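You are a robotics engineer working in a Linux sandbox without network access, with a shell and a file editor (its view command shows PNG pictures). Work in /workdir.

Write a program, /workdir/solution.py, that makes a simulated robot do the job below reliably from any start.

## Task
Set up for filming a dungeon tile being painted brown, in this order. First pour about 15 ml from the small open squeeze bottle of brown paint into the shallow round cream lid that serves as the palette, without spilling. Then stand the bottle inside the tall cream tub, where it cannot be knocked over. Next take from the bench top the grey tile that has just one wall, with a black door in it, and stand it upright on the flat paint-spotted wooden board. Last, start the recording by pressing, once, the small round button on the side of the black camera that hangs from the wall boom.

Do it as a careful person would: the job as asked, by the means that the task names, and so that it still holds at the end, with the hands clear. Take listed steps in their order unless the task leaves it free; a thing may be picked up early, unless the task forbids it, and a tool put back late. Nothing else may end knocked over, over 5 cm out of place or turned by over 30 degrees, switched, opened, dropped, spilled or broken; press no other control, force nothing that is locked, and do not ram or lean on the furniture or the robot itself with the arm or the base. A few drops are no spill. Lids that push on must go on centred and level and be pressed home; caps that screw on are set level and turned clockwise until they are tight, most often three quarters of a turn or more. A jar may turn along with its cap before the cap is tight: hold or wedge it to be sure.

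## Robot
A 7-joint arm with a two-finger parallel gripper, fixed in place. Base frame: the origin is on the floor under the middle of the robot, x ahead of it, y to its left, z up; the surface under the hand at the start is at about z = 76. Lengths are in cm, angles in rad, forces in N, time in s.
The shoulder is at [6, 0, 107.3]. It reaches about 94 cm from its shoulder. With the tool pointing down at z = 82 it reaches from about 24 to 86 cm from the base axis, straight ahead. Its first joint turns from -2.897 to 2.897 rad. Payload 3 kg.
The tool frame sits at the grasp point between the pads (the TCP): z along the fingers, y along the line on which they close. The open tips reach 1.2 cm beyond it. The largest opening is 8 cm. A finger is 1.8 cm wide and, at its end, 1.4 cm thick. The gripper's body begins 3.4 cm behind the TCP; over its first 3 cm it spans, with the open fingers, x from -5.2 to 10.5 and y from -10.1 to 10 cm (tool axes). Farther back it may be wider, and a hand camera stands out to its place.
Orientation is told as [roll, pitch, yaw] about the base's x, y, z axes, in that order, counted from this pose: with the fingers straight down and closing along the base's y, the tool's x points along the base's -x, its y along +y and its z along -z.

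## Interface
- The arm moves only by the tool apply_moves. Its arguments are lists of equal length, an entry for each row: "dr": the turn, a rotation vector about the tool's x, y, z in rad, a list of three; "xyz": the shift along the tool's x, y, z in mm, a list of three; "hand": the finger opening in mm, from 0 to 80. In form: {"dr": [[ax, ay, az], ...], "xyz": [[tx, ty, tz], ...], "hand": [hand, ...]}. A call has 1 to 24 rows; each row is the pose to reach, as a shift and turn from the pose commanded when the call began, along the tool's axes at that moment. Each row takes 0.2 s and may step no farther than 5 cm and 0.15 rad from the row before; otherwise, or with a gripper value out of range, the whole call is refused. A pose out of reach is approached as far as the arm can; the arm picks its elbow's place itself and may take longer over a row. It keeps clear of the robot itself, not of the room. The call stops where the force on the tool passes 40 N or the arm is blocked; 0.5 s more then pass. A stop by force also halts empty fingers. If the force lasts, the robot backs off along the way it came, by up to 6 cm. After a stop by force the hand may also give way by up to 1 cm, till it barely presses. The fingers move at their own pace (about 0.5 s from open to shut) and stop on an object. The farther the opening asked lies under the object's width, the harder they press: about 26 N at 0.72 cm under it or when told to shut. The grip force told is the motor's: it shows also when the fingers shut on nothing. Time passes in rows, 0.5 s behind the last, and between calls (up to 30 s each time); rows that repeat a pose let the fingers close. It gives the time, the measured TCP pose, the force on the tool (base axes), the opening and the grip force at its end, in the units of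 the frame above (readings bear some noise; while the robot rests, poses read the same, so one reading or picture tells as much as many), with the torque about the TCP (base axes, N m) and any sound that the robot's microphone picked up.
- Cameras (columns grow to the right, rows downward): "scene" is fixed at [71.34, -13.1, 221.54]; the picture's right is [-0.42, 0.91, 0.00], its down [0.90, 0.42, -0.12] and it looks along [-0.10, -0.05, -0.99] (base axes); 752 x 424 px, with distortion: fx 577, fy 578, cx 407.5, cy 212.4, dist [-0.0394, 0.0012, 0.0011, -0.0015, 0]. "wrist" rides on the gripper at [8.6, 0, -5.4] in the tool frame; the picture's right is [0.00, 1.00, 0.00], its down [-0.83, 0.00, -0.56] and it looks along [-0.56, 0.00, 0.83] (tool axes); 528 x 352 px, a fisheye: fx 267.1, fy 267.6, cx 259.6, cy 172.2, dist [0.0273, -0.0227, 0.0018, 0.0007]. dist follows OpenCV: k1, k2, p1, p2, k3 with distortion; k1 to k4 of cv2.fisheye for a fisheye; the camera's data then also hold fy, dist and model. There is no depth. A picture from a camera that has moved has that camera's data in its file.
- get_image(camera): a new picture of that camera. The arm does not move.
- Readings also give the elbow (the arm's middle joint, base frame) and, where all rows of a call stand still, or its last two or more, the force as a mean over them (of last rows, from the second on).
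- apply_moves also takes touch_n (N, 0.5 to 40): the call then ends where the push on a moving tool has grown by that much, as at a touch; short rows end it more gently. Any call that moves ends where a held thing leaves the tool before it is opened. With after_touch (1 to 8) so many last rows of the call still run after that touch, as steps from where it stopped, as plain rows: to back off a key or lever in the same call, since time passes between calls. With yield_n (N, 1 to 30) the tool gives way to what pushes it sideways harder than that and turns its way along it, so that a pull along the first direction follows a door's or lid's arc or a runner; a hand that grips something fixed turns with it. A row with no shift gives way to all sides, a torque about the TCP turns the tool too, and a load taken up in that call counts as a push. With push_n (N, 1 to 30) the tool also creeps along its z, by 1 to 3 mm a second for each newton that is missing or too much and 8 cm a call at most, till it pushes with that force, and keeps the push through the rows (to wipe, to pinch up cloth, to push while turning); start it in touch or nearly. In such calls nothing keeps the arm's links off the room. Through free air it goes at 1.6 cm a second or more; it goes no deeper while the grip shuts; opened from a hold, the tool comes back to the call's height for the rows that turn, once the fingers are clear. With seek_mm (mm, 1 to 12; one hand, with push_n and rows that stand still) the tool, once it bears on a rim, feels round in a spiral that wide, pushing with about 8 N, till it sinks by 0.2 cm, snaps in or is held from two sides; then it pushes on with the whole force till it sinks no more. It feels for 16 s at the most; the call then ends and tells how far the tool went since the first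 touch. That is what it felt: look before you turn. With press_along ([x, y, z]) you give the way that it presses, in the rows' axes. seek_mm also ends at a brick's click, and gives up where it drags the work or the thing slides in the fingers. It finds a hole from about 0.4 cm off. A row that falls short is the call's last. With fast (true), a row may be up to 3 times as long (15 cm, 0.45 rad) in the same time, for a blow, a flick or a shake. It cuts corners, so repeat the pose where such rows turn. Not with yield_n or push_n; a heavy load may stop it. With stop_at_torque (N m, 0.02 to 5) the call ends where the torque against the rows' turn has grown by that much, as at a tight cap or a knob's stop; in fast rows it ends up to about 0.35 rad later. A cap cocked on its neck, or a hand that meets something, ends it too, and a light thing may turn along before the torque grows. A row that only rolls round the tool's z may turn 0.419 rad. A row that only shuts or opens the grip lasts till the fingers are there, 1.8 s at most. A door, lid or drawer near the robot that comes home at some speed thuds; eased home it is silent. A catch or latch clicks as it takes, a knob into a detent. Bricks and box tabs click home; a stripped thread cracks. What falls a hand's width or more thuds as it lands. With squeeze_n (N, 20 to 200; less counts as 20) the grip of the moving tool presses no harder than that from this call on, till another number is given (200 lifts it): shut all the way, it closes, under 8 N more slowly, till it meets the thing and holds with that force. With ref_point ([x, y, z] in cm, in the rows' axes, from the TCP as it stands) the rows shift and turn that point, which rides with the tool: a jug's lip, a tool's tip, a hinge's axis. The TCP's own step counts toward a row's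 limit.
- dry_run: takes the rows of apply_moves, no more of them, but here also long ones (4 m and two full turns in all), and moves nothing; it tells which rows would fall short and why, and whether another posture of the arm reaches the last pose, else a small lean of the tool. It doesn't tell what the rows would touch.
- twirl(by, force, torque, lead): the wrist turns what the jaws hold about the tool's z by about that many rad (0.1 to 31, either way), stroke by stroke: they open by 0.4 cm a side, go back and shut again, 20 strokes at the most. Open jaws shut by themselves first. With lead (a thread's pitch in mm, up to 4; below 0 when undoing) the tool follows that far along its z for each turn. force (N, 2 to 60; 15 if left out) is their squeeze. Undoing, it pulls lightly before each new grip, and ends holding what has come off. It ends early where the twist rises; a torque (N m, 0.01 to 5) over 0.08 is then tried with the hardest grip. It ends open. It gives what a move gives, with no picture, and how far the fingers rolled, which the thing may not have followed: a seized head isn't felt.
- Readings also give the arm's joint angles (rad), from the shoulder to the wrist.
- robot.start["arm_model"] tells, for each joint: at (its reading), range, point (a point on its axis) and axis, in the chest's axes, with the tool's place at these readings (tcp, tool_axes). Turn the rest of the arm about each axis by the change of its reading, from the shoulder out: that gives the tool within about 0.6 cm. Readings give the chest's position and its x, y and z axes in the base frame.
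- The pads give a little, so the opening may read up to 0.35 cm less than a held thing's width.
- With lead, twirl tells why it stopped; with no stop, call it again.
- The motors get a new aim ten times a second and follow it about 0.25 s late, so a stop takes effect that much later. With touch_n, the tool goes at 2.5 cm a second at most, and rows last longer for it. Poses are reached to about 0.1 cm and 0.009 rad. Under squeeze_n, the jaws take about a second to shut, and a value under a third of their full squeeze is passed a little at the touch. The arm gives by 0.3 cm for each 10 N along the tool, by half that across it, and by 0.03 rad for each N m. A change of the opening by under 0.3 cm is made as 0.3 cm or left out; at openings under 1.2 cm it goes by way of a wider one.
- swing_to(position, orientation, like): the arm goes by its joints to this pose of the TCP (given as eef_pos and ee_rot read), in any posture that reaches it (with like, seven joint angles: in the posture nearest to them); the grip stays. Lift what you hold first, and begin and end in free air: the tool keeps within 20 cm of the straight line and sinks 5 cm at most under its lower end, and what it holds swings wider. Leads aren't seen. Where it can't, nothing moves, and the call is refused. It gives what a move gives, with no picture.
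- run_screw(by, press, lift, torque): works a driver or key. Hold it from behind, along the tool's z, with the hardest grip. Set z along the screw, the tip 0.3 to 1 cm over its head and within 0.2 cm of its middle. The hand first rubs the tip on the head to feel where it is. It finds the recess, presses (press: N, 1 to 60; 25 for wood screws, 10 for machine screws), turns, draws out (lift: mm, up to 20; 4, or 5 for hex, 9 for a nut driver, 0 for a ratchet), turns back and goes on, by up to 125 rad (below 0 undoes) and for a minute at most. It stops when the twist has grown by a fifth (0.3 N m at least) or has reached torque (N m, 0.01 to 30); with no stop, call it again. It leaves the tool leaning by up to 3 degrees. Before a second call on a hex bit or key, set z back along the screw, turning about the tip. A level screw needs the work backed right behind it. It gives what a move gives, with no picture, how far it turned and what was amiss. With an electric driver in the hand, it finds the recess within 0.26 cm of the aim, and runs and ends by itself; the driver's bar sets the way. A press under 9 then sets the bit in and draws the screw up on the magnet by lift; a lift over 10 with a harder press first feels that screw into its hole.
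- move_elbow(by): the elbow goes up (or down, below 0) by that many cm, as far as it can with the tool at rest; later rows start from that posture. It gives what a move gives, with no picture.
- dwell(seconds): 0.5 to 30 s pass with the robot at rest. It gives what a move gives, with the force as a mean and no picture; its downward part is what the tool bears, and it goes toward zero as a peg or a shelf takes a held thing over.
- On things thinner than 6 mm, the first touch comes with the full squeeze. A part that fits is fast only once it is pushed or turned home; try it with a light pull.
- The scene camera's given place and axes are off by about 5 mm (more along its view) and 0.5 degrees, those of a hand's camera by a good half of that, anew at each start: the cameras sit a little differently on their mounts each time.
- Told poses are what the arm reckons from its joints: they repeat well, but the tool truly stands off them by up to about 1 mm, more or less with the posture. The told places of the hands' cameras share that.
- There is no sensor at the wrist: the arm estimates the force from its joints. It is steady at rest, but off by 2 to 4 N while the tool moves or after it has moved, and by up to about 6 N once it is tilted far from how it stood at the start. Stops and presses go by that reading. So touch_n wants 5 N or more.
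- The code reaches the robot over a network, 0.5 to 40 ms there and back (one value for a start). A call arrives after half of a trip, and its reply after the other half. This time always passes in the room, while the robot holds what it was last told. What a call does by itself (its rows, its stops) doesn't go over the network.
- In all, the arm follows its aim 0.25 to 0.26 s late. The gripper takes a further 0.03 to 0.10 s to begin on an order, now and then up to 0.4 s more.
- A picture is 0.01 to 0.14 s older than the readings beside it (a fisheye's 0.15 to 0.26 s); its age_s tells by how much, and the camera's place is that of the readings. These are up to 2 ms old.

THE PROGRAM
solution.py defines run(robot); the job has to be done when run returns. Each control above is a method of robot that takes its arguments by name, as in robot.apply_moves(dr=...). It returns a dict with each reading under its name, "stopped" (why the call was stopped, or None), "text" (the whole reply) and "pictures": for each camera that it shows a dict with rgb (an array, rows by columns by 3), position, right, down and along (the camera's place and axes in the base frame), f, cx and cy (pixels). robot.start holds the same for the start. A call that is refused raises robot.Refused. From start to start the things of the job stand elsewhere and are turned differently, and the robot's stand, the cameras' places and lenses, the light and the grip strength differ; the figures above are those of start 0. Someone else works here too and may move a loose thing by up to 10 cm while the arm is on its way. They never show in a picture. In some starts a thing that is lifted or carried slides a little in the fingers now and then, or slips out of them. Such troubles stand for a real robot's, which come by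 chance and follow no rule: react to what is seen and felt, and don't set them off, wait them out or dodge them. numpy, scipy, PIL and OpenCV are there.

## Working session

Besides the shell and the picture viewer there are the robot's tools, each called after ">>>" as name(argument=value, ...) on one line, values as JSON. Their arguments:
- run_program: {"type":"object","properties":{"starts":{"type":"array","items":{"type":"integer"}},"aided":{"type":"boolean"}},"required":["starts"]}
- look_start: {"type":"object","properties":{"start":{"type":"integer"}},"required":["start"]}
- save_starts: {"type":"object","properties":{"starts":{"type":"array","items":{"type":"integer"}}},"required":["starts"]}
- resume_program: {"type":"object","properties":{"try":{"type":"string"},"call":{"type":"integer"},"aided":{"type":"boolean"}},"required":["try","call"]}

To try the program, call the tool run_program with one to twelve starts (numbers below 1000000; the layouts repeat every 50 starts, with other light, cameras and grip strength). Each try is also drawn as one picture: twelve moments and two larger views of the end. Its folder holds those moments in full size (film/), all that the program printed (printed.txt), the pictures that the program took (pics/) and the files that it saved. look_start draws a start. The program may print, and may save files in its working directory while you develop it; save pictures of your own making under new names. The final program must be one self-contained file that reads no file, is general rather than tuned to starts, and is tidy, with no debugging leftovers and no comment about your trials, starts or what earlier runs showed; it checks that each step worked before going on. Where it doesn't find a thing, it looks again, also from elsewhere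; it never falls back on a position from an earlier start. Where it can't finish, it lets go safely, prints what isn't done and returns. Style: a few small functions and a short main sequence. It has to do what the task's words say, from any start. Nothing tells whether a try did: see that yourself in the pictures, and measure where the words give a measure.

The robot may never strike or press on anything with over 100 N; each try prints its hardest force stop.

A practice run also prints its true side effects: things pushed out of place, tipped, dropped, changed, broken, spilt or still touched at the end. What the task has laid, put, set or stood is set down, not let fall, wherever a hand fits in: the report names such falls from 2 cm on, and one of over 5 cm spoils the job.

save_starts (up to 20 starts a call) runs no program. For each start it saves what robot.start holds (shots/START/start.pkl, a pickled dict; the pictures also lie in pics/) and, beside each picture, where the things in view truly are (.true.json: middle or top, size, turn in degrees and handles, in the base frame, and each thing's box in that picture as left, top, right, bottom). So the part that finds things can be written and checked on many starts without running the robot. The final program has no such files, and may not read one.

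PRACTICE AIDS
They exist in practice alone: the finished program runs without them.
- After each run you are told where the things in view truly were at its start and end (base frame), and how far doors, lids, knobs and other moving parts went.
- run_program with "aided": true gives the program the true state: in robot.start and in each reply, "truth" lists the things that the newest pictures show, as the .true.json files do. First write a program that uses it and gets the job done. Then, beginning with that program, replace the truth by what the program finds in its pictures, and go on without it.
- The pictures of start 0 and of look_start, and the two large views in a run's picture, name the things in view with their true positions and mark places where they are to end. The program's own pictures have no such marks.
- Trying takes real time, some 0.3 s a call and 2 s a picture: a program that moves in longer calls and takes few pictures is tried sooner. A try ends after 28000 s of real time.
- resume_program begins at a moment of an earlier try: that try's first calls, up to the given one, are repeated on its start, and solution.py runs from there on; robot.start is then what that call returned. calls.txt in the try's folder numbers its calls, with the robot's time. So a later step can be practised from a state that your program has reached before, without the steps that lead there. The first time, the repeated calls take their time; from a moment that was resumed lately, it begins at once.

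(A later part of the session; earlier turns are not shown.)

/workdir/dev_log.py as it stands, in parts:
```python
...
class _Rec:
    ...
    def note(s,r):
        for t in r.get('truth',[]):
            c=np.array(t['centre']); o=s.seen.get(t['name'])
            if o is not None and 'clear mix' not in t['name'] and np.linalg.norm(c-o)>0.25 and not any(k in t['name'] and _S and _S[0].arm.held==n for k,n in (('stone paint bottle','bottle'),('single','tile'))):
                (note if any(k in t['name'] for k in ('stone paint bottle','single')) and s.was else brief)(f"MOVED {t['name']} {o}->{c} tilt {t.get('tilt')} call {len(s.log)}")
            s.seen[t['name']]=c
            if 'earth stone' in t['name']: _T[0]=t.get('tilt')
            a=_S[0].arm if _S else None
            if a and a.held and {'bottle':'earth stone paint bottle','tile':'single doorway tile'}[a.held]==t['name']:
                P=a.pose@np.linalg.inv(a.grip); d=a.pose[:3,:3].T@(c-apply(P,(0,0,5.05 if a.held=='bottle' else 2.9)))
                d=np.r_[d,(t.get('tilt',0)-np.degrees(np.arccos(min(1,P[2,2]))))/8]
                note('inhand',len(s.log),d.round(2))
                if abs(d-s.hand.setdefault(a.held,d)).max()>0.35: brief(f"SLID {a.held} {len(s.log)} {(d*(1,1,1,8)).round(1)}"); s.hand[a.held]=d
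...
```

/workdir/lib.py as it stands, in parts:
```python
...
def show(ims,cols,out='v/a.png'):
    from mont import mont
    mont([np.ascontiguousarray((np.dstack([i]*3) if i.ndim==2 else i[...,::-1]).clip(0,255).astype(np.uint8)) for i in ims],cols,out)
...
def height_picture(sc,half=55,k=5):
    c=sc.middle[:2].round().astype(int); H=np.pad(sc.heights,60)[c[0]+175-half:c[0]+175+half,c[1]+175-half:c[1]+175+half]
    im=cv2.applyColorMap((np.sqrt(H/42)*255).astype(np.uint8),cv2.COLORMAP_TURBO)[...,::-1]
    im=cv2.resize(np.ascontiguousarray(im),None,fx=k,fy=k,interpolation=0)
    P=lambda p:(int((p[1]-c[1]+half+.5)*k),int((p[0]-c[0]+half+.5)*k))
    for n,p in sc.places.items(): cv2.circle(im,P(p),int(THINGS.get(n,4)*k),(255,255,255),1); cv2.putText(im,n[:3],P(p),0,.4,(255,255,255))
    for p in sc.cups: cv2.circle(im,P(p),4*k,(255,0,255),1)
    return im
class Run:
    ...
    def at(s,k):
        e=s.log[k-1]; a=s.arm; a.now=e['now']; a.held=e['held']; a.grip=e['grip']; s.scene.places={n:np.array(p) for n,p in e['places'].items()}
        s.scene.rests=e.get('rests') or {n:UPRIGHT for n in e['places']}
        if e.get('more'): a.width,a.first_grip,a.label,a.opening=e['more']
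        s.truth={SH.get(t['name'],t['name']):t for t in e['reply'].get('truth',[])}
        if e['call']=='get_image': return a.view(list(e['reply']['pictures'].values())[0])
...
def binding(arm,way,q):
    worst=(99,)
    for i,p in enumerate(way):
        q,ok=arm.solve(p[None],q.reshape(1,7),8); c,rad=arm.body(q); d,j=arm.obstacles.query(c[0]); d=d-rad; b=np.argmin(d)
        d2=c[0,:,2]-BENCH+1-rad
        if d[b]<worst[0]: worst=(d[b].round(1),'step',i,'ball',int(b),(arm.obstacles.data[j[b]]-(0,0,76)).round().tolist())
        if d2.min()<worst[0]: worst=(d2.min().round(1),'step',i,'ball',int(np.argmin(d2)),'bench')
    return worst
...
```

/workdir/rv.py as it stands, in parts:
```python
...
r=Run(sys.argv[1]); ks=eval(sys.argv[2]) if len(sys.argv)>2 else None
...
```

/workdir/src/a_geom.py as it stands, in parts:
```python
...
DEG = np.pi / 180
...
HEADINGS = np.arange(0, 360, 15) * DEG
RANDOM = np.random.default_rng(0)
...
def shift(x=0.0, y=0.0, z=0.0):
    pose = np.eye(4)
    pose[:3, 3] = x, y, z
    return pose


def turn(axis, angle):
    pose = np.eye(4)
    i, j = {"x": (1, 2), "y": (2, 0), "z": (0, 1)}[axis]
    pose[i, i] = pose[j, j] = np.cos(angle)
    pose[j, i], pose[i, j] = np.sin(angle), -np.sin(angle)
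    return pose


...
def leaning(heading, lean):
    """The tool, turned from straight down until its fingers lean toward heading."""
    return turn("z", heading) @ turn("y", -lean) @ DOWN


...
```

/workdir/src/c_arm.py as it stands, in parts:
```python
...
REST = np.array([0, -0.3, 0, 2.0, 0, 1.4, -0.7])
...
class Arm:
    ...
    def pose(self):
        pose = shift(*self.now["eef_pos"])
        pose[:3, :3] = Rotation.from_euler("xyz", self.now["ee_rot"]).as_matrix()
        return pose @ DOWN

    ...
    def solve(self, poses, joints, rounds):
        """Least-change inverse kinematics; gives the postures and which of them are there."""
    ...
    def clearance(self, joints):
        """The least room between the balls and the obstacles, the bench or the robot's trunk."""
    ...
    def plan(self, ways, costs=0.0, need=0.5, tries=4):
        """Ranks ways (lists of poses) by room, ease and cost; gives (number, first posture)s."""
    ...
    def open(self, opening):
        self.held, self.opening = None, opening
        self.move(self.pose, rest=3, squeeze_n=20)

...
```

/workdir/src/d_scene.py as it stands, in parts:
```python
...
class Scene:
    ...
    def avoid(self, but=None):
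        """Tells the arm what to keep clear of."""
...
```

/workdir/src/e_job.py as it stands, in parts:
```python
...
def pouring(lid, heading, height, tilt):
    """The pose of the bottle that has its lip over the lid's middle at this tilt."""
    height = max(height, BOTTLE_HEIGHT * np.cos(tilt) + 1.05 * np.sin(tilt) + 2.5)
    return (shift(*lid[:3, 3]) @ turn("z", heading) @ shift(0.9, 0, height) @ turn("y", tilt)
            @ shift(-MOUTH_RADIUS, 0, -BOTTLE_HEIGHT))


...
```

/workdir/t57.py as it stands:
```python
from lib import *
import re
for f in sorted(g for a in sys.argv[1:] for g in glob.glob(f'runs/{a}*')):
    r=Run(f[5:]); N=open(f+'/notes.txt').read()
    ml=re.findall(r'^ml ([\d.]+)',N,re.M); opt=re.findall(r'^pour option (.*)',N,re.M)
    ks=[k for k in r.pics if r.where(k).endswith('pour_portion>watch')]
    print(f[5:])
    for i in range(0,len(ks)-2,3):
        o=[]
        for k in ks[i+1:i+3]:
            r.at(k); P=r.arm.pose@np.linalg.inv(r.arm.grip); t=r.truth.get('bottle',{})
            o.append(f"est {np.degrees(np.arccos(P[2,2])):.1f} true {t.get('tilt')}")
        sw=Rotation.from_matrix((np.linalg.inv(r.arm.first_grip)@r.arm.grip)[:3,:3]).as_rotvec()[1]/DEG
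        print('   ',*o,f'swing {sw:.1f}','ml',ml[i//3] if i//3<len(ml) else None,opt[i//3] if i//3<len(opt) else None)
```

>>> run_program(starts=[22,28,29,30,31,32,33,34], aided=true)

```text
start 22: the program ran to its end; ended at 187 s after 93 calls; force stops 0; side effects: none; picture: runs/053_start22/film.png
truly, at the start (base frame, cm): earth stone paint bottle middle [47.8, 42.0, 81.1], turned 128.0 degrees; palette lid middle [57.1, 17.1, 76.9], turned 48.0 degrees; cream mixing tub middle [68.8, 61.7, 80.0], turned -33.0 degrees; single doorway tile middle [24.4, 43.6, 78.9], turned 154.0 degrees; drying board middle [32.5, 20.9, 76.3], turned 120.0 degrees
truly, at the end (base frame, cm): earth stone paint bottle middle [47.6, 41.2, 81.1], turned 132.0 degrees; palette lid middle [57.1, 17.1, 76.9], turned 48.0 degrees; cream mixing tub middle [68.8, 61.7, 80.0], turned -33.0 degrees; single doorway tile middle [24.4, 43.6, 78.9], turned 154.0 degrees; drying board middle [32.5, 20.9, 76.3], turned 120.0 degrees; overhead camera middle [55.6, 21.6, 102.7], turned to -35.0 degrees (shut -35.0, open 35.0)
truly, parts that move: overhead camera record key slides from 0 (shut) to 2 (open) mm: -0 at the start, -0 to -0 on the way, -0 at the end; overhead camera turns from -35 (shut) to 35 (open) degrees: -35 at the start, -35 to -35 on the way, -35 at the end; camera boom turns from -12 (shut) to 75 (open) degrees: -12 at the start, -12 to -12 on the way, -12 at the end
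Stopped, as no clear way for the arm. Not done: pour the paint; stand the bottle in the tub; stand the tile on the board; start the recording
tight | tight | tight | TROUBLE no clear way for the arm | tight | tight | tight | TROUBLE no clear way for the arm | tight | tight | tight | TROUBLE no clear way for the arm | tight | tight | tight | TROUBLE no clear way for the arm | cpu 61

start 28: the program ran to its end; ended at 223 s after 111 calls; force stops 0; side effects: none; picture: runs/053_start28/film.png
truly, at the start (base frame, cm): earth stone paint bottle middle [84.1, 30.6, 81.1], turned 178.0 degrees; palette lid middle [65.5, 3.7, 76.9], turned -158.0 degrees; cream mixing tub middle [85.0, 42.0, 80.0], turned 83.0 degrees; single doorway tile middle [46.5, 27.7, 78.9], turned 45.0 degrees; drying board middle [59.1, 17.4, 76.3], turned 144.0 degrees
truly, at the end (base frame, cm): earth stone paint bottle middle [84.9, 41.9, 81.5], turned -152.0 degrees; palette lid middle [65.5, 3.7, 76.9], turned -158.0 degrees; cream mixing tub middle [85.0, 42.0, 80.0], turned 83.0 degrees; single doorway tile middle [59.1, 17.3, 79.5], turned 24.0 degrees; drying board middle [59.1, 17.4, 76.3], turned 144.0 degrees; overhead camera middle [73.3, 4.0, 102.7], turned to -34.9 degrees (shut -35.0, open 35.0)
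truly, parts that move: overhead camera turns from -35 (shut) to 35 (open) degrees: -35 at the start, -35 to -34.9 on the way, -34.9 at the end; overhead camera record key slides from 0 (shut) to 2 (open) mm: -0 at the start, -0 to 1.4 on the way, -0 at the end; centre unit first drawer slides from 0 (shut) to 110 (open) mm: -0 at the start, -0 to -0 on the way, -0 at the end
(86.9/0) | ml 8.6/65 | (87.8/0) | ml 14.3/61 | button [ 72.17   7.26 103.5 ] yaw -27 q 0.95 | depth [0.13 0.07 0.05] click | cpu 57

start 29: the program ran to its end; ended at 321 s after 155 calls; force stops 0; side effects: none; picture: runs/053_start29/film.png
truly, at the start (base frame, cm): earth stone paint bottle middle [69.5, -22.5, 81.1], turned 143.0 degrees; palette lid middle [64.1, -46.3, 76.9], turned 4.0 degrees; cream mixing tub middle [80.0, -28.5, 80.0], turned -112.0 degrees; single doorway tile middle [52.8, -37.3, 78.9], turned -41.0 degrees; drying board middle [47.6, -21.9, 76.3], turned 162.0 degrees; overhead camera record key middle [61.3, -46.1, 103.5], slid to -0.0 (shut 0.0, open 0.2); overhead camera middle [59.6, -49.0, 102.7], turned to -35.0 degrees (shut -35.0, open 35.0)
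truly, at the end (base frame, cm): earth stone paint bottle middle [79.8, -28.4, 81.5], turned 110.0 degrees; palette lid middle [64.1, -46.3, 76.9], turned 4.0 degrees; cream mixing tub middle [80.0, -28.5, 80.0], turned -113.0 degrees; single doorway tile middle [47.4, -22.0, 79.5], turned -48.0 degrees; drying board middle [47.6, -21.9, 76.3], turned 162.0 degrees; overhead camera record key middle [61.3, -46.1, 103.5], slid to -0.0 (shut 0.0, open 0.2); overhead camera middle [59.6, -49.0, 102.7], turned to -34.2 degrees (shut -35.0, open 35.0)
truly, parts that move: overhead camera record key slides from 0 (shut) to 2 (open) mm: -0 at the start, -0 to 1.4 on the way, -0 at the end; overhead camera turns from -35 (shut) to 35 (open) degrees: -35 at the start, -35 to -34.2 on the way, -34.2 at the end; camera boom turns from -12 (shut) to 75 (open) degrees: -12 at the start, -12 to -12 on the way, -12 at the end
tight | (86.7/0) | ml 10.1/54/0.8 8.2/63 | (88.2/0) | ml 25.1/15/0.5 9.0/62 | follow [ 0.  -0.1  0.2  2.8] -0.60 | (88.9/0) | ml 16.1/67 | button [ 61.29 -45.89 103.3 ] yaw -75 q 0.92 | depth [0.13 0.02 0.02] click | cpu 92

start 30: the program ran to its end; ended at 264 s after 135 calls; force stops 0; side effects: none; picture: runs/053_start30/film.png
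truly, at the start (base frame, cm): earth stone paint bottle middle [23.3, 54.5, 81.1], turned 91.0 degrees; palette lid middle [48.9, 46.1, 76.9], turned 123.0 degrees; cream mixing tub middle [48.9, 61.3, 80.0], turned 25.0 degrees; single doorway tile middle [36.8, 65.8, 78.9], turned -93.0 degrees; drying board middle [30.8, 38.6, 76.3], turned -70.0 degrees; overhead camera record key middle [51.1, 56.3, 103.5], slid to -0.0 (shut 0.0, open 0.2); overhead camera middle [54.0, 54.6, 102.7], turned to -35.0 degrees (shut -35.0, open 35.0)
truly, at the end (base frame, cm): earth stone paint bottle middle [47.9, 61.0, 81.5], turned -43.0 degrees; palette lid middle [48.9, 46.1, 76.9], turned 123.0 degrees; cream mixing tub middle [48.9, 61.3, 80.0], turned 25.0 degrees; single doorway tile middle [30.6, 38.5, 79.5], turned -115.0 degrees; drying board middle [30.8, 38.6, 76.3], turned -70.0 degrees
truly, parts that move: overhead camera record key slides from 0 (shut) to 2 (open) mm: -0 at the start, -0 to 1.2 on the way, -0 at the end; overhead camera turns from -35 (shut) to 35 (open) degrees: -35 at the start, -35 to -33.9 on the way, -33.9 at the end; tripod camera shutter key slides from 0 (shut) to 2 (open) mm: -0 at the start, -0 to -0 on the way, -0 at the end; tripod camera record key slides from 0 (shut) to 2 (open) mm: -0 at the start, -0 to -0 on the way, -0 at the end; camera boom turns from -12 (shut) to 75 (open) degrees: -12 at the start, -12 to -12 on the way, -12 at the end
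(86.9/0) | ml 7.8/59 | (88.0/0) | ml 7.7/65 | (89.2/0) | ml 10.4/41 15.5/61 | tight | tight | button [ 51.    56.24 103.5 ] yaw 20 q 0.94 | depth [-0.04  0.04 -0.09] click | cpu 71

start 31: the program ran to its end; ended at 302 s after 148 calls; force stops 0; side effects: none; picture: runs/053_start31/film.png
truly, at the start (base frame, cm): earth stone paint bottle middle [74.6, 47.2, 81.1], turned 65.0 degrees; palette lid middle [68.2, 30.8, 76.9], turned -128.0 degrees; cream mixing tub middle [56.2, 39.0, 80.0], turned 31.0 degrees; single doorway tile middle [45.3, 42.1, 78.9], turned -55.0 degrees; drying board middle [42.4, 23.8, 76.3], turned 105.0 degrees; overhead camera middle [62.7, 21.6, 102.7], turned to -35.0 degrees (shut -35.0, open 35.0)
truly, at the end (base frame, cm): earth stone paint bottle middle [56.0, 38.9, 81.5], turned 111.0 degrees; palette lid middle [68.2, 30.8, 76.9], turned -128.0 degrees; cream mixing tub middle [56.2, 39.0, 80.0], turned 31.0 degrees; single doorway tile middle [42.0, 23.9, 79.5], turned -75.0 degrees; drying board middle [42.4, 23.8, 76.3], turned 105.0 degrees; overhead camera record key middle [61.8, 24.9, 103.5], slid to -0.0 (shut 0.0, open 0.2)
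truly, parts that move: overhead camera turns from -35 (shut) to 35 (open) degrees: -35 at the start, -35 to -34.9 on the way, -34.9 at the end; overhead camera record key slides from 0 (shut) to 2 (open) mm: -0 at the start, -0 to 1.4 on the way, -0 at the end; camera boom turns from -12 (shut) to 75 (open) degrees: -12 at the start, -12 to -12 on the way, -12 at the end; centre unit first drawer slides from 0 (shut) to 110 (open) mm: -0 at the start, -0 to -0 on the way, -0 at the end; tripod camera shutter key slides from 0 (shut) to 2 (open) mm: -0 at the start, -0 to -0 on the way, -0 at the end
(86.7/0) | ml 8.1/53 9.7/63 | (87.8/0) | ml 24.7/27 14.4/62 | button [ 61.68  24.96 103.5 ] yaw -28 q 0.92 | depth [ 0.01  0.01 -0.03] click | cpu 89

start 32: the program ran to its end; ended at 217 s after 114 calls; force stops 0; side effects: none; picture: runs/053_start32/film.png
truly, at the start (base frame, cm): earth stone paint bottle middle [60.1, 27.6, 81.1], turned 140.0 degrees; palette lid middle [84.4, 16.3, 76.9], turned 132.0 degrees; cream mixing tub middle [63.8, 41.0, 80.0], turned -173.0 degrees; single doorway tile middle [78.8, 21.8, 78.9], turned 143.0 degrees; drying board middle [56.5, 14.2, 76.3], turned -10.0 degrees
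truly, at the end (base frame, cm): earth stone paint bottle middle [63.6, 41.3, 81.5], turned 21.0 degrees; palette lid middle [84.4, 16.3, 76.9], turned 132.0 degrees; cream mixing tub middle [63.8, 41.0, 80.0], turned -173.0 degrees; single doorway tile middle [56.7, 14.5, 79.5], turned 140.0 degrees; drying board middle [56.5, 14.2, 76.3], turned -10.0 degrees
truly, parts that move: overhead camera record key slides from 0 (shut) to 2 (open) mm: -0 at the start, -0 to 1.4 on the way, -0 at the end; overhead camera turns from -35 (shut) to 35 (open) degrees: -35 at the start, -35 to -34.9 on the way, -34.9 at the end
follow [ 0.  -0.   0.   2.8] -0.62 | (86.7/0) | ml 10.1/61 | (88.2/0) | ml 16.2/64 | button [ 79.44   7.35 103.38] yaw -29 q 0.91 | depth [-0.01 -0.02  0.07] click | cpu 53

start 33: the program ran to its end; ended at 314 s after 163 calls; force stops 0; side effects: none; picture: runs/053_start33/film.png
truly, at the start (base frame, cm): earth stone paint bottle middle [58.0, 40.3, 81.1], turned 134.0 degrees; palette lid middle [43.4, 14.2, 76.9], turned -73.0 degrees; cream mixing tub middle [71.5, 50.7, 80.0], turned -53.0 degrees; single doorway tile middle [28.7, 41.4, 78.9], turned 118.0 degrees; drying board middle [32.4, 24.9, 76.3], turned 47.0 degrees; coiled steel cable middle [79.4, -22.4, 105.7]; overhead camera middle [55.6, 21.7, 102.7], turned to -35.0 degrees (shut -35.0, open 35.0)
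truly, at the end (base frame, cm): earth stone paint bottle middle [71.3, 50.9, 81.5], turned 119.0 degrees; palette lid middle [43.4, 14.2, 76.9], turned -73.0 degrees; cream mixing tub middle [71.5, 50.7, 80.0], turned -53.0 degrees; single doorway tile middle [32.4, 24.7, 79.5], turned -13.0 degrees; drying board middle [32.4, 24.9, 76.3], turned 47.0 degrees; overhead camera middle [55.6, 21.7, 102.7], turned to -34.9 degrees (shut -35.0, open 35.0)
truly, parts that move: overhead camera turns from -35 (shut) to 35 (open) degrees: -35 at the start, -35 to -34.9 on the way, -34.9 at the end; overhead camera record key slides from 0 (shut) to 2 (open) mm: -0 at the start, -0 to 1.4 on the way, -0 at the end; camera boom turns from -12 (shut) to 75 (open) degrees: -12 at the start, -12 to -12 on the way, -12 at the end
(86.8/0) | ml 3.8/49 7.5/52 4.7/51 | (87.9/0) | ml 6.3/51 10.1/64 | (89.2/0) | ml 24.8/27 13.1/69 | button [ 54.72  24.75 103.58] yaw -26 q 0.96 | depth [-0.18  0.02 -0.01] click | cpu 80

start 34: the program ran to its end; ended at 294 s after 142 calls; force stops 0; side effects: none; picture: runs/053_start34/film.png
truly, at the start (base frame, cm): earth stone paint bottle middle [25.8, 42.1, 81.1], turned 85.0 degrees; palette lid middle [57.9, 45.3, 76.9], turned -19.0 degrees; cream mixing tub middle [31.5, 86.9, 80.0], turned 46.0 degrees; single doorway tile middle [5.8, 75.2, 78.9], turned 28.0 degrees; drying board middle [7.8, 50.2, 76.3], turned 165.0 degrees; overhead camera middle [34.4, 42.9, 102.7], turned to -35.0 degrees (shut -35.0, open 35.0)
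truly, at the end (base frame, cm): earth stone paint bottle middle [31.3, 86.5, 81.5], turned -156.0 degrees; palette lid middle [57.9, 45.3, 76.9], turned -19.0 degrees; cream mixing tub middle [31.5, 86.9, 80.0], turned 46.0 degrees; single doorway tile middle [7.9, 50.1, 79.5], turned 15.0 degrees; drying board middle [7.8, 50.2, 76.3], turned 165.0 degrees; overhead camera middle [34.4, 42.9, 102.7], turned to -35.0 degrees (shut -35.0, open 35.0)
truly, parts that move: overhead camera turns from -35 (shut) to 35 (open) degrees: -35 at the start, -35 to -35 on the way, -35 at the end; spare toggle switch turns from -20 (shut) to 20 (open) degrees: -20 at the start, -20 to -20 on the way, -20 at the end; camera boom turns from -12 (shut) to 75 (open) degrees: -12 at the start, -12 to -12 on the way, -12 at the end; near unit first drawer slides from 0 (shut) to 110 (open) mm: 0 at the start, 0 to 0 on the way, 0 at the end; overhead camera record key slides from 0 (shut) to 2 (open) mm: -0 at the start, -0 to 1.4 on the way, -0 at the end
t None call 50 | MOVED paper towel on the roll [80.7 46.2 89.9]->[74.2 43.6 89.8] tilt None call 53 | MOVED paper towel on the roll [74.2 43.6 89.8]->[80.7 46.2 89.9] tilt None call 53 | MOVED paper towel on the roll [80.7 46.2 89.9]->[74.2 43.6 89.8] tilt None call 55 | MOVED paper towel on the roll [74.2 43.6 89.8]->[80.7 46.2 89.9] tilt None call 55 | (86.6/85) | MOVED paper towel on the roll [80.7 46.2 89.9]->[74.2 43.6 89.8] tilt None call 59 | MOVED paper towel on the roll [74.2 43.6 89.8]->[80.7 46.2 89.9] tilt None call 59 | ml 8.0/65 | MOVED paper towel on the roll [80.7 46.2 89.9]->[74.2 43.6 89.8] tilt None call 62 | MOVED paper towel on the roll [74.2 43.6 89.8]->[80.7 46.2 89.9] tilt None call 62 | MOVED paper towel on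 the roll [80.7 46.2 89.9]->[74.2 43.6 89.8] tilt None call 64 | MOVED paper towel on the roll [74.2 43.6 89.8]->[80.7 46.2 89.9] tilt None call 64 | MOVED paper towel on the roll [80.7 46.2 89.9]->[74.2 43.6 89.8] tilt None call 67 | MOVED paper towel on the roll [74.2 43.6 89.8]->[80.7 46.2 89.9] tilt None call 67 | MOVED paper towel on the roll [80.7 46.2 89.9]->[74.2 43.6 89.8] tilt None call 69 | MOVED paper towel on the roll [74.2 43.6 89.8]->[80.7 46.2 89.9] tilt None call 69 | (88.1/86) | MOVED paper towel on the roll [80.7 46.2 89.9]->[74.2 43.6 89.8] tilt None call 73 | MOVED paper towel on the roll [74.2 43.6 89.8]->[80.7 46.2 89.9] tilt None call 73 | ml 9.0/63 | MOVED paper towel on the roll [80.7 46.2 89.9]->[74.2 43.6 89.8] tilt None call 76 | MOVED paper towel on the roll [74.2 43.6 89.8]->[80.7 46.2 89.9] tilt None call 76 | MOVED paper towel on the roll [80.7 46.2 89.9]->[74.2 43.6 89.8] tilt None call 78 | MOVED paper towel on the roll [74.2 43.6 89.8]->[80.7 46.2 89.9] tilt None call 78 | MOVED paper towel on the roll [80.7 46.2 89.9]->[74.2 43.6 89.8] tilt None call 81 | MOVED paper towel on the roll [74.2 43.6 89.8]->[80.7 46.2 89.9] tilt None call 81 | MOVED paper towel on the roll [80.7 46.2 89.9]->[74.2 43.6 89.8] tilt None call 83 | MOVED paper towel on the roll [74.2 43.6 89.8]->[80.7 46.2 89.9] tilt None call 83 | (89.0/88) | MOVED paper towel on the roll [80.7 46.2 89.9]->[74.2 43.6 89.8] tilt None call 87 | MOVED paper towel on the roll [74.2 43.6 89.8]->[80.7 46.2 89.9] tilt None call 87 | ml 14.3/57 | SLID bottle 97 [-0.2 -0.1 -0.1  7.9] | follow [ 0.  -0.1  0.5 10.6] -0.65 | SLID bottle 99 [-0.1 -0.2 -0.5  2.7] | button [ 33.29  45.98 103.42] yaw -26 q 0.94 | depth [0.04 0.04 0.01] click | cpu 83
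```

```bash
cd /workdir; export OMP_NUM_THREADS=1 OPENBLAS_NUM_THREADS=1; python3 - <<'E'
s=open('dev_log.py').read()
s=s.replace("if 'earth stone' in t['name']:","if t['name']=='earth stone paint bottle':").replace("and 'clear mix' not in t['name']","and 'clear mix' not in t['name'] and 'on the roll' not in t['name'] and sum(u['name']==t['name'] for u in r['truth'])==1")
open('dev_log.py','w').write(s)
E
python3 t57.py 053 | cut -c1-110 | awk '{ if (NF>3) print "  ",$6,$8; else print }' | paste -s | sed 's/053_/\n/g'; cat rv.py; python3 rv.py 053_start22
```

```text
start22	
start28	   87.0 87	   87.7 87	
start29	   86.8 86	   88.3 87	   88.9 88	
start30	   86.8 85	   88.0 86	   89.2 88	
start31	   86.6 87	   87.9 88	
start32	   86.8 87	   88.2 88	
start33	   87.0 86	   87.9 86	   89.3 88	
start34	   86.5 85	   88.1 86	   89.1 88
from lib import *
r=Run(sys.argv[1]); ks=eval(sys.argv[2]) if len(sys.argv)>2 else None
if ks is None: print([(k,r.where(k)) for k in r.pics])
else: show([r.picture(k) for k in ks],min(3,len(ks)))
[(4, 'survey'), (5, 'survey'), (8, 'survey'), (9, 'survey'), (14, 'survey'), (15, 'survey'), (24, 'pour>attempt>pour_portion>hold_bottle>take>reach>confirm'), (26, 'pour>attempt>pour_portion>hold_bottle>take>confirm'), (29, 'pour>attempt>pour_portion>hold_bottle>take'), (41, 'pour>attempt>pour_portion>hold_bottle>take>reach>confirm'), (43, 'pour>attempt>pour_portion>hold_bottle>take>confirm'), (46, 'pour>attempt>pour_portion>hold_bottle>take'), (58, 'pour>attempt>pour_portion>hold_bottle>take>reach>confirm'), (60, 'pour>attempt>pour_portion>hold_bottle>take>confirm'), (63, 'pour>attempt>pour_portion>hold_bottle>take'), (75, 'pour>attempt>pour_portion>hold_bottle>take>reach>confirm'), (77, 'pour>attempt>pour_portion>hold_bottle>take>confirm'), (80, 'pour>attempt>pour_portion>hold_bottle>take')]
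```

View /workdir/runs/053_start22/film.png

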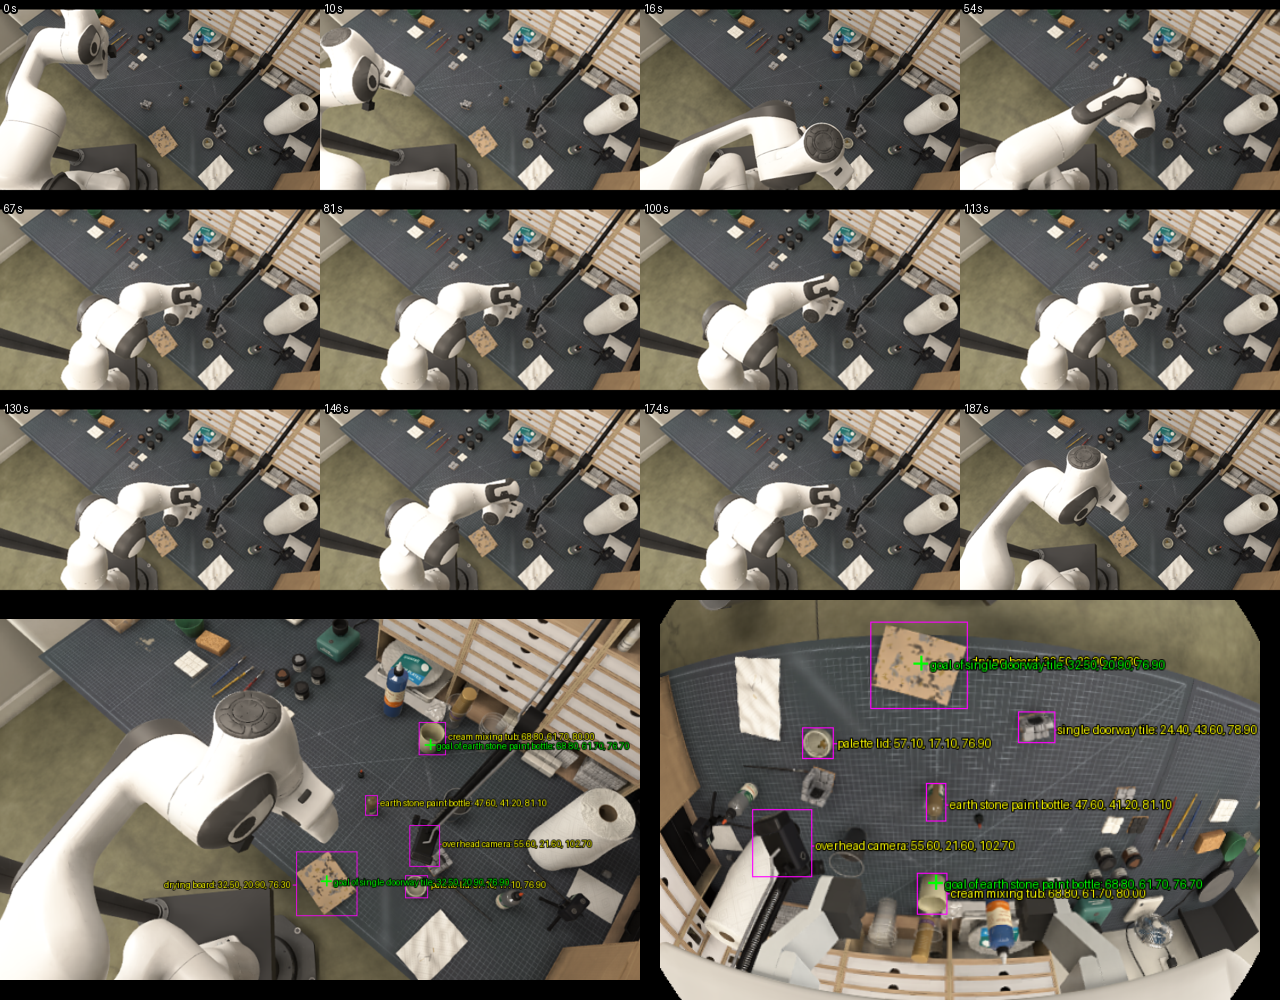

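```bash
cd /workdir; export OMP_NUM_THREADS=1 OPENBLAS_NUM_THREADS=1
cat > t76.py <<'E'
from lib import *
r=Run('053_start22'); r.at(31); scene,arm=r.scene,r.arm; print(arm.held,scene.places)
def way(heading, roll, height, tilt=88):
    lid = scene.pose("lid")
    poses = [pouring(lid, heading, height, angle * DEG) @ turn("z", roll) @ arm.grip for angle in np.linspace(42, tilt, 6)]
    aside = (np.linalg.inv(poses[0]) @ lid)[1, 3]
    return [poses[0] @ shift(y=aside - np.copysign(7, aside))] + poses[1:]
scene.avoid('lid')
options=list(product(HEADINGS,(-0.3,0.3,-0.6,0.6,-0.9,0.9,-1.2,1.2,-1.5,1.5),(4.4,6.5,8.5)))
ranked=arm.plan([way(*o) for o in options],0,-1,6)
number,room,strain,cost=arm.last_plan
for n,q in ranked[:14]:
    o=options[n]; print(round(o[0]/DEG),o[1:],binding(arm,way(*o),q))
show([height_picture(scene)],1)
E
python3 t76.py
```

```text
bottle {'camera': array([56.15403452, 21.98201672,  5.84638592]), 'board': array([32.85403452, 20.58201672,  2.0943951 ]), 'bottle': array([47.90508079, 41.87360478,  0.        ]), 'lid': array([57.65403452, 16.98201672,  0.        ]), 'tub': array([69.15403452, 62.08201672,  0.        ]), 'tile': array([24.45403452, 43.08201672,  4.27558959])}
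105 (-1.2, 8.5) (np.float64(-0.2), 'step', 3, 'ball', 33, [60.0, 8.0, 6.0])
105 (-1.2, 8.5) (np.float64(-0.2), 'step', 3, 'ball', 33, [60.0, 8.0, 6.0])
45 (1.2, 8.5) (np.float64(-0.6), 'step', 5, 'ball', 23, [63.0, 21.0, 9.0])
45 (1.2, 8.5) (np.float64(-0.6), 'step', 5, 'ball', 23, [63.0, 21.0, 9.0])
45 (1.2, 8.5) (np.float64(-0.6), 'step', 5, 'ball', 23, [63.0, 21.0, 9.0])
45 (1.2, 8.5) (np.float64(-0.6), 'step', 5, 'ball', 23, [63.0, 21.0, 9.0])
45 (1.2, 8.5) (np.float64(-0.6), 'step', 3, 'ball', 7, [58.0, 22.0, 35.0])
120 (-1.2, 8.5) (np.float64(-0.1), 'step', 2, 'ball', 33, [61.0, 9.0, 4.0])
90 (-1.2, 8.5) (np.float64(-0.5), 'step', 2, 'ball', 28, [52.0, 20.0, 24.0])
90 (-1.2, 8.5) (np.float64(-0.5), 'step', 2, 'ball', 28, [52.0, 20.0, 24.0])
90 (-1.2, 8.5) (np.float64(-0.5), 'step', 2, 'ball', 28, [52.0, 20.0, 24.0])
90 (-1.2, 8.5) (np.float64(-0.5), 'step', 2, 'ball', 28, [52.0, 20.0, 24.0])
120 (-1.2, 8.5) (np.float64(-0.1), 'step', 2, 'ball', 33, [61.0, 9.0, 4.0])
```

View /workdir/v/a.png

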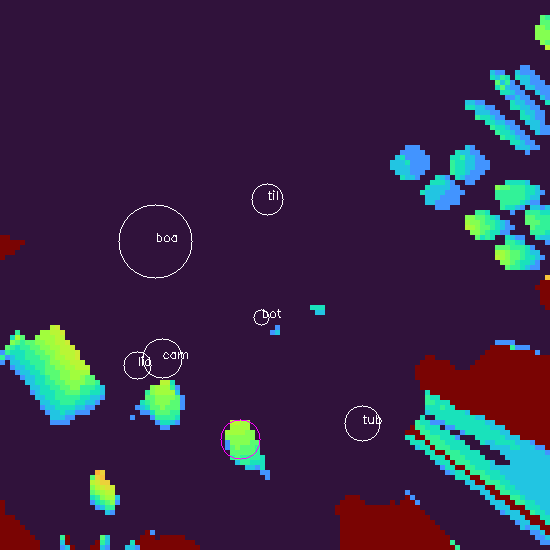

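```bash
cd /workdir; export OMP_NUM_THREADS=1 OPENBLAS_NUM_THREADS=1
cat > t76.py <<'E'
from lib import *
r=Run('053_start22'); r.at(31); scene,arm=r.scene,r.arm
def way(heading, roll, height, beyond, tilt=88):
    lid = scene.pose("lid")
    poses = [pouring(lid@turn('z',heading)@shift(beyond*max(0,(74-angle)/32)), 0, height, angle * DEG) @ turn("z", roll) @ arm.grip for angle in np.linspace(42, tilt, 7)]
    aside = (np.linalg.inv(poses[0]) @ lid)[1, 3]
    return [poses[0] @ shift(y=aside - np.copysign(7, aside))] + poses[1:]
scene.avoid('lid')
options=list(product(HEADINGS,(-0.3,0.3,-0.6,0.6,-0.9,0.9),(4.4,6.5,8.5),(0,10)))
t=time.time(); ranked=arm.plan([way(*o) for o in options],0,-1,4); print(time.time()-t)
seen=set()
for n,q in ranked:
    o=options[n]
    if n not in seen and len(seen)<14: seen.add(n); print(round(o[0]/DEG),o[1:],binding(arm,way(*o),q))
E
python3 t76.py
```

```text
2.6486878395080566
```

```bash
cd /workdir; export OMP_NUM_THREADS=1 OPENBLAS_NUM_THREADS=1
cat >> t76.py <<'E'
import itertools
res=[]
W=np.array([way(*o) for o in options]); 
for rep in range(6):
    seeds=np.tile(REST,(len(W),1)); seeds[:,0]=0.3; seeds+=RANDOM.normal(size=seeds.shape)*[0.3,0.3,0.4,0.3,0.8,0.5,1.3]
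    q,ok=arm.solve(W[:,-1],seeds,30); c=arm.clearance(q); sl=np.minimum(q-arm.low,arm.high-q).min(1)
    res+=[(c[i],sl[i],options[i],q[i]) for i in np.nonzero(ok)[0] if options[i][3]==10]
res.sort(key=lambda x:-x[0]); seen=set()
for c,sl,o,q in res:
    if o in seen: continue
    seen.add(o)
    if len(seen)>16: break
    print(round(o[0]/DEG),o[1:],'last',c.round(1),'slack',sl.round(2),q.round(1),binding(arm,way(*o)[::-1],q))
E
python3 t76.py | sed 's/np.float64//'
```

```text
2.3824026584625244
345 (0.3, 8.5, 10) last -0.3 slack 1.06 [ 0.   0.7  0.2  1.7  0.3  1.5 -0. ] ((-2.9), 'step', 2, 'ball', 9, [58.0, 22.0, 33.0])
165 (0.3, 8.5, 10) last -0.3 slack 1.05 [ 0.   0.7  0.2  1.7  0.2  1.5 -0. ] ((-3.2), 'step', 2, 'ball', 9, [56.0, 21.0, 32.0])
30 (0.3, 8.5, 10) last -0.3 slack 1.04 [-0.1  0.7  0.3  1.7  0.2  1.5  0. ] ((-5.8), 'step', 5, 'ball', 9, [55.0, 22.0, 32.0])
210 (0.3, 8.5, 10) last -0.3 slack 1.05 [-0.   0.7  0.3  1.7  0.2  1.5  0. ] ((-2.7), 'step', 2, 'ball', 9, [56.0, 21.0, 32.0])
330 (0.3, 8.5, 10) last -0.3 slack 1.0 [-0.2  0.7  0.5  1.7  0.1  1.5  0.1] ((-1.8), 'step', 2, 'ball', 9, [56.0, 21.0, 32.0])
270 (0.3, 8.5, 10) last -0.3 slack 1.03 [-0.1  0.7  0.4  1.7  0.2  1.5  0.1] ((-2.1), 'step', 2, 'ball', 9, [56.0, 21.0, 32.0])
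15 (0.3, 8.5, 10) last -0.3 slack 1.05 [-0.   0.7  0.3  1.7  0.2  1.5  0. ] ((-5.9), 'step', 6, 'ball', 9, [54.0, 25.0, 32.0])
240 (0.3, 8.5, 10) last -0.3 slack 1.04 [-0.1  0.7  0.3  1.7  0.2  1.5  0. ] ((-2.5), 'step', 2, 'ball', 9, [56.0, 21.0, 32.0])
105 (0.3, 8.5, 10) last -0.3 slack 1.04 [-0.   0.7  0.3  1.7  0.2  1.5  0. ] ((-5.0), 'step', 6, 'ball', 12, [54.0, 18.0, 27.0])
225 (0.3, 8.5, 10) last -0.3 slack 1.06 [ 0.   0.7  0.2  1.7  0.3  1.5 -0. ] ((-2.9), 'step', 2, 'ball', 9, [56.0, 21.0, 32.0])
75 (0.3, 8.5, 10) last -0.3 slack 0.98 [-0.3  0.7  0.5  1.7  0.   1.4  0.1] ((-3.5), 'step', 3, 'ball', 9, [55.0, 22.0, 32.0])
315 (0.3, 8.5, 10) last -0.3 slack 1.05 [ 0.   0.7  0.2  1.7  0.2  1.5 -0. ] ((-2.6), 'step', 2, 'ball', 9, [58.0, 22.0, 33.0])
180 (0.3, 8.5, 10) last -0.3 slack 0.98 [-0.3  0.7  0.5  1.7  0.   1.5  0.1] ((-1.8), 'step', 2, 'ball', 9, [56.0, 21.0, 32.0])
0 (0.3, 8.5, 10) last -0.3 slack 1.06 [ 0.1  0.7  0.1  1.7  0.3  1.5 -0. ] ((-4.1), 'step', 5, 'ball', 9, [56.0, 21.0, 32.0])
300 (0.3, 8.5, 10) last -0.3 slack 1.04 [-0.1  0.7  0.3  1.7  0.2  1.5  0. ] ((-2.3), 'step', 2, 'ball', 9, [56.0, 21.0, 32.0])
120 (0.3, 8.5, 10) last -0.3 slack 1.05 [ 0.   0.7  0.2  1.7  0.2  1.5 -0. ] ((-4.6), 'step', 5, 'ball', 12, [54.0, 20.0, 28.0])
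```

```bash
cd /workdir; export OMP_NUM_THREADS=1 OPENBLAS_NUM_THREADS=1
sed -i 's|/32)), 0, height|/32)), heading, height|' t76.py; python3 t76.py | sed 's/np.float64//' | cut -c1-150 | head -24
```

```text
2.5423924922943115
180 (0.9, 8.5, 10) ((0.1), 'step', 0, 'ball', 33, 'bench')
180 (0.9, 6.5, 10) ((-0.2), 'step', 4, 'ball', 33, [65.0, 18.0, 3.0])
165 (0.9, 8.5, 10) ((-0.3), 'step', 1, 'ball', 22, [54.0, 19.0, 24.0])
165 (0.9, 6.5, 10) ((-0.3), 'step', 1, 'ball', 22, [54.0, 19.0, 24.0])
45 (0.9, 8.5, 0) ((-0.5), 'step', 4, 'ball', 8, [58.0, 22.0, 34.0])
180 (0.6, 8.5, 10) ((-0.8), 'step', 4, 'ball', 10, [52.0, 19.0, 28.0])
285 (0.3, 8.5, 10) ((-0.7), 'step', 0, 'ball', 36, [55.0, 5.0, 8.0])
180 (0.6, 6.5, 10) ((-0.8), 'step', 1, 'ball', 27, [52.0, 21.0, 24.0])
150 (0.9, 8.5, 10) ((-1.0), 'step', 1, 'ball', 12, [54.0, 29.0, 26.0])
150 (0.9, 6.5, 10) ((-1.0), 'step', 1, 'ball', 12, [54.0, 29.0, 26.0])
285 (-0.6, 6.5, 10) ((-0.6), 'step', 3, 'ball', 9, [58.0, 20.0, 28.0])
285 (-0.6, 8.5, 10) ((-0.4), 'step', 1, 'ball', 9, [56.0, 18.0, 28.0])
285 (-0.6, 4.4, 10) ((-0.8), 'step', 1, 'ball', 9, [58.0, 22.0, 33.0])
285 (-0.9, 8.5, 10) ((-0.9), 'step', 0, 'ball', 33, [63.0, 10.0, 2.0])
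165 (0.6, 6.5, 10) last 1.7 slack 0.52 [-1.4 -1.2  2.   2.3  0.4  0.3 -2.6] ((-2.6), 'step', 5, 'ball', 12, [53.0, 27.0, 26.0])
165 (-0.6, 6.5, 10) last 1.5 slack 0.05 [ 1.9  1.6 -1.2  2.4  2.7  0.9 -3.6] ((-2.1), 'step', 4, 'ball', 28, [53.0, 19.0, 24.0])
165 (-0.6, 4.4, 10) last 1.5 slack 0.05 [ 1.9  1.6 -1.2  2.4  2.8  0.9 -3.6] ((-2.1), 'step', 4, 'ball', 28, [53.0, 19.0, 24.0])
165 (0.3, 4.4, 10) last 1.5 slack 0.51 [-1.6 -1.   2.1  2.4 -0.  -0.1 -2.1] ((-3.1), 'step', 5, 'ball', 27, [52.0, 21.0, 24.0])
270 (0.9, 8.5, 10) last 1.5 slack 0.58 [ 0.4  0.3 -0.2  2.4  2.3  0.8 -0.7] ((-1.7), 'step', 6, 'ball', 23, [50.0, 1.0, 12.0])
270 (0.6, 8.5, 10) last 1.5 slack 0.72 [-0.3  0.4  0.5  2.3  1.9  0.5 -0.3] ((-3.1), 'step', 5, 'ball', 9, [52.0, 19.0, 28.0])
270 (-0.6, 8.5, 10) last 1.5 slack 0.69 [ 0.2  0.6 -0.1  1.9  0.9  1.3  1.4] ((-1.4), 'step', 6, 'ball', 35, [63.0, 7.0, 4.0])
270 (-0.9, 8.5, 10) last 1.5 slack 0.48 [ 0.2  0.7 -0.1  1.7  0.9  1.6  1.6] ((-1.3), 'step', 6, 'ball', 35, [62.0, 6.0, 4.0])
135 (-0.9, 6.5, 10) last 1.4 slack 0.34 [ 0.5  0.4 -0.1  2.4 -2.5  0.7  0.9] ((-1.7), 'step', 5, 'ball', 28, [52.0, 20.0, 24.0])
```

```bash
cd /workdir; export OMP_NUM_THREADS=1 OPENBLAS_NUM_THREADS=1
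cat > t76.py <<'E'
from lib import *
r=Run('053_start22'); r.at(31); scene,arm=r.scene,r.arm
def way(heading, roll, height, beyond, tilt=88):
    lid = scene.pose("lid")
    poses = [pouring(lid@turn('z',heading)@shift(beyond*max(0,(74-angle)/32)), heading, height, angle * DEG) @ turn("z", roll) @ arm.grip for angle in np.linspace(42, tilt, 7)]
    aside = (np.linalg.inv(poses[0]) @ lid)[1, 3]
    return [poses[0] @ shift(y=aside - np.copysign(7, aside))] + poses[1:]
near=lambda p,R:np.linalg.norm(scene.cells[...,:2]-p,axis=2)<R
m=near((58,2),13); scene.heights[m]=np.minimum(scene.heights[m],4.5); m=near((64,22),6); scene.heights[m]=np.minimum(scene.heights[m],7.5)
scene.avoid('lid')
options=list(product(HEADINGS,(-0.3,0.3,-0.6,0.6,-0.9,0.9,-1.2,1.2),(4.4,6.5,8.5),(0,10)))
t=time.time(); ranked=arm.plan([way(*o) for o in options],0,-1,6); print(time.time()-t)
number,room,strain,cost=arm.last_plan
seen=set()
for n,q in ranked:
    o=options[n]
    if n not in seen and len(seen)<14: seen.add(n); print(round(o[0]/DEG),o[1:],room[number==n].max().round(1),binding(arm,way(*o),q))
E
python3 t76.py | sed 's/np.float64//'
```

```text
5.436709403991699
180 (0.9, 8.5, 10) 0.1 ((0.1), 'step', 0, 'ball', 33, 'bench')
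120 (-1.2, 8.5, 0) 0.6 ((0.6), 'step', 2, 'ball', 33, [61.0, 9.0, 3.0])
345 (0.9, 8.5, 10) -0.1 ((-0.1), 'step', 6, 'ball', 13, [58.0, 7.0, 3.0])
45 (1.2, 8.5, 0) -0.1 ((-0.1), 'step', 4, 'ball', 7, [58.0, 22.0, 34.0])
105 (-1.2, 8.5, 0) 0.2 ((0.2), 'step', 3, 'ball', 28, [52.0, 20.0, 24.0])
270 (0.9, 8.5, 10) 0.1 ((0.1), 'step', 0, 'ball', 33, 'bench')
270 (0.9, 6.5, 10) 0.1 ((0.1), 'step', 0, 'ball', 33, 'bench')
180 (0.9, 6.5, 10) -0.2 ((-0.2), 'step', 4, 'ball', 33, [65.0, 18.0, 3.0])
300 (0.3, 8.5, 10) -0.1 ((-0.1), 'step', 3, 'ball', 9, [52.0, 19.0, 27.0])
0 (0.9, 8.5, 10) -0.3 ((-0.3), 'step', 6, 'ball', 13, [61.0, 9.0, 3.0])
165 (0.9, 8.5, 10) -0.3 ((-0.3), 'step', 1, 'ball', 22, [54.0, 19.0, 24.0])
165 (0.9, 6.5, 10) -0.3 ((-0.3), 'step', 1, 'ball', 22, [54.0, 19.0, 24.0])
0 (0.6, 8.5, 10) -0.3 ((-0.3), 'step', 1, 'ball', 9, [58.0, 22.0, 33.0])
300 (1.2, 8.5, 0) -0.5 ((-0.5), 'step', 0, 'ball', 22, [53.0, 19.0, 24.0])
```

```bash
cd /workdir; export OMP_NUM_THREADS=1 OPENBLAS_NUM_THREADS=1
cat > t77.py <<'E'
from lib import *
r=Run('053_start22'); r.at(31); scene,arm=r.scene,r.arm
near=lambda p,R:np.linalg.norm(scene.cells[...,:2]-p,axis=2)<R
m=near((58,2),13); scene.heights[m]=np.minimum(scene.heights[m],4.5); m=near((64,22),6); scene.heights[m]=np.minimum(scene.heights[m],7.5)
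scene.avoid('lid'); lid=scene.pose('lid')
for lean in (35,46,60):
  arm.grip=shift(z=8)@leaning(0,lean*DEG)
  for lo in (74,60):
    options=list(product(HEADINGS,np.arange(-1.5,1.6,0.3).round(1),(4.4,6.5,8.5,10.5)))
    way=lambda h,roll,z:[pouring(lid,h,z,a*DEG)@turn('z',roll)@arm.grip for a in (89,(89+lo)/2,lo)]
    ranked=arm.plan([way(*o) for o in options],0,-1,6); number,room,strain,cost=arm.last_plan
    best={}
    for n,x in zip(number,room): best[n]=max(best.get(n,-99),x)
    print(lean,lo,' '.join(f"{options[n][0]/DEG:.0f},{options[n][1]},{options[n][2]}:{best[n]:.1f}" for n in sorted(best,key=lambda n:-best[n])[:14]))
E
python3 t77.py
```

```text
35 74 315,0.6,10.5:2.9 285,0.9,8.5:2.8 330,0.6,10.5:2.7 285,-0.6,10.5:2.4 300,0.6,10.5:2.4 270,-0.6,10.5:2.3 315,0.6,8.5:2.1 345,0.6,10.5:1.9 300,0.9,10.5:1.9 285,0.9,10.5:1.9 315,0.9,10.5:1.8 270,0.9,10.5:1.8 330,0.6,8.5:1.7 270,-0.6,8.5:1.6
35 60 270,1.5,10.5:0.9 270,-0.9,8.5:0.9 120,-1.5,10.5:0.5 285,-1.2,10.5:0.4 315,0.9,8.5:0.4 330,0.6,10.5:0.3 300,0.6,10.5:0.3 315,0.6,10.5:0.2 300,0.9,8.5:-0.0 315,1.2,10.5:-0.1 255,1.5,10.5:-0.1 285,0.6,10.5:-0.1 285,1.5,10.5:-0.1 345,0.6,10.5:-0.1
46 74 300,0.9,8.5:1.6 285,0.9,8.5:1.6 270,-0.9,8.5:1.5 270,0.9,8.5:1.5 300,0.6,10.5:1.3 330,0.6,10.5:1.3 315,0.6,10.5:1.3 270,1.5,10.5:1.3 285,1.5,10.5:1.3 135,-1.5,10.5:1.3 315,0.9,8.5:1.3 270,0.9,6.5:1.3 285,0.9,6.5:1.3 300,0.9,6.5:1.3
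46 60 285,1.5,10.5:1.3 120,-1.5,10.5:1.3 270,1.5,10.5:1.0 270,1.2,8.5:1.0 285,1.2,8.5:1.0 105,-1.5,10.5:0.8 300,1.2,8.5:0.8 120,-1.2,8.5:0.5 105,-1.2,8.5:0.4 315,1.2,10.5:0.4 75,-1.5,10.5:0.3 90,-1.5,10.5:0.3 330,0.9,8.5:0.3 45,1.2,10.5:0.3
60 74 105,-1.5,10.5:1.3 285,1.5,10.5:1.3 300,1.5,10.5:1.3 120,-1.5,10.5:1.3 285,1.2,8.5:1.3 120,-1.2,8.5:1.3 300,1.2,8.5:1.3 255,-1.2,10.5:1.3 105,-1.2,8.5:1.2 315,0.9,6.5:1.1 90,-1.5,10.5:1.1 300,0.9,6.5:1.0 90,-1.2,8.5:1.0 285,0.9,6.5:0.9
60 60 285,1.5,10.5:1.3 105,-1.5,10.5:1.3 285,1.2,8.5:1.3 300,1.2,8.5:1.3 90,-1.5,10.5:1.2 90,-1.2,8.5:1.0 300,1.5,10.5:0.9 75,-1.5,10.5:0.8 330,1.2,10.5:0.8 45,0.9,8.5:0.7 315,1.2,10.5:0.7 105,-1.2,8.5:0.5 75,-1.2,8.5:0.4 60,-1.5,10.5:0.4
```

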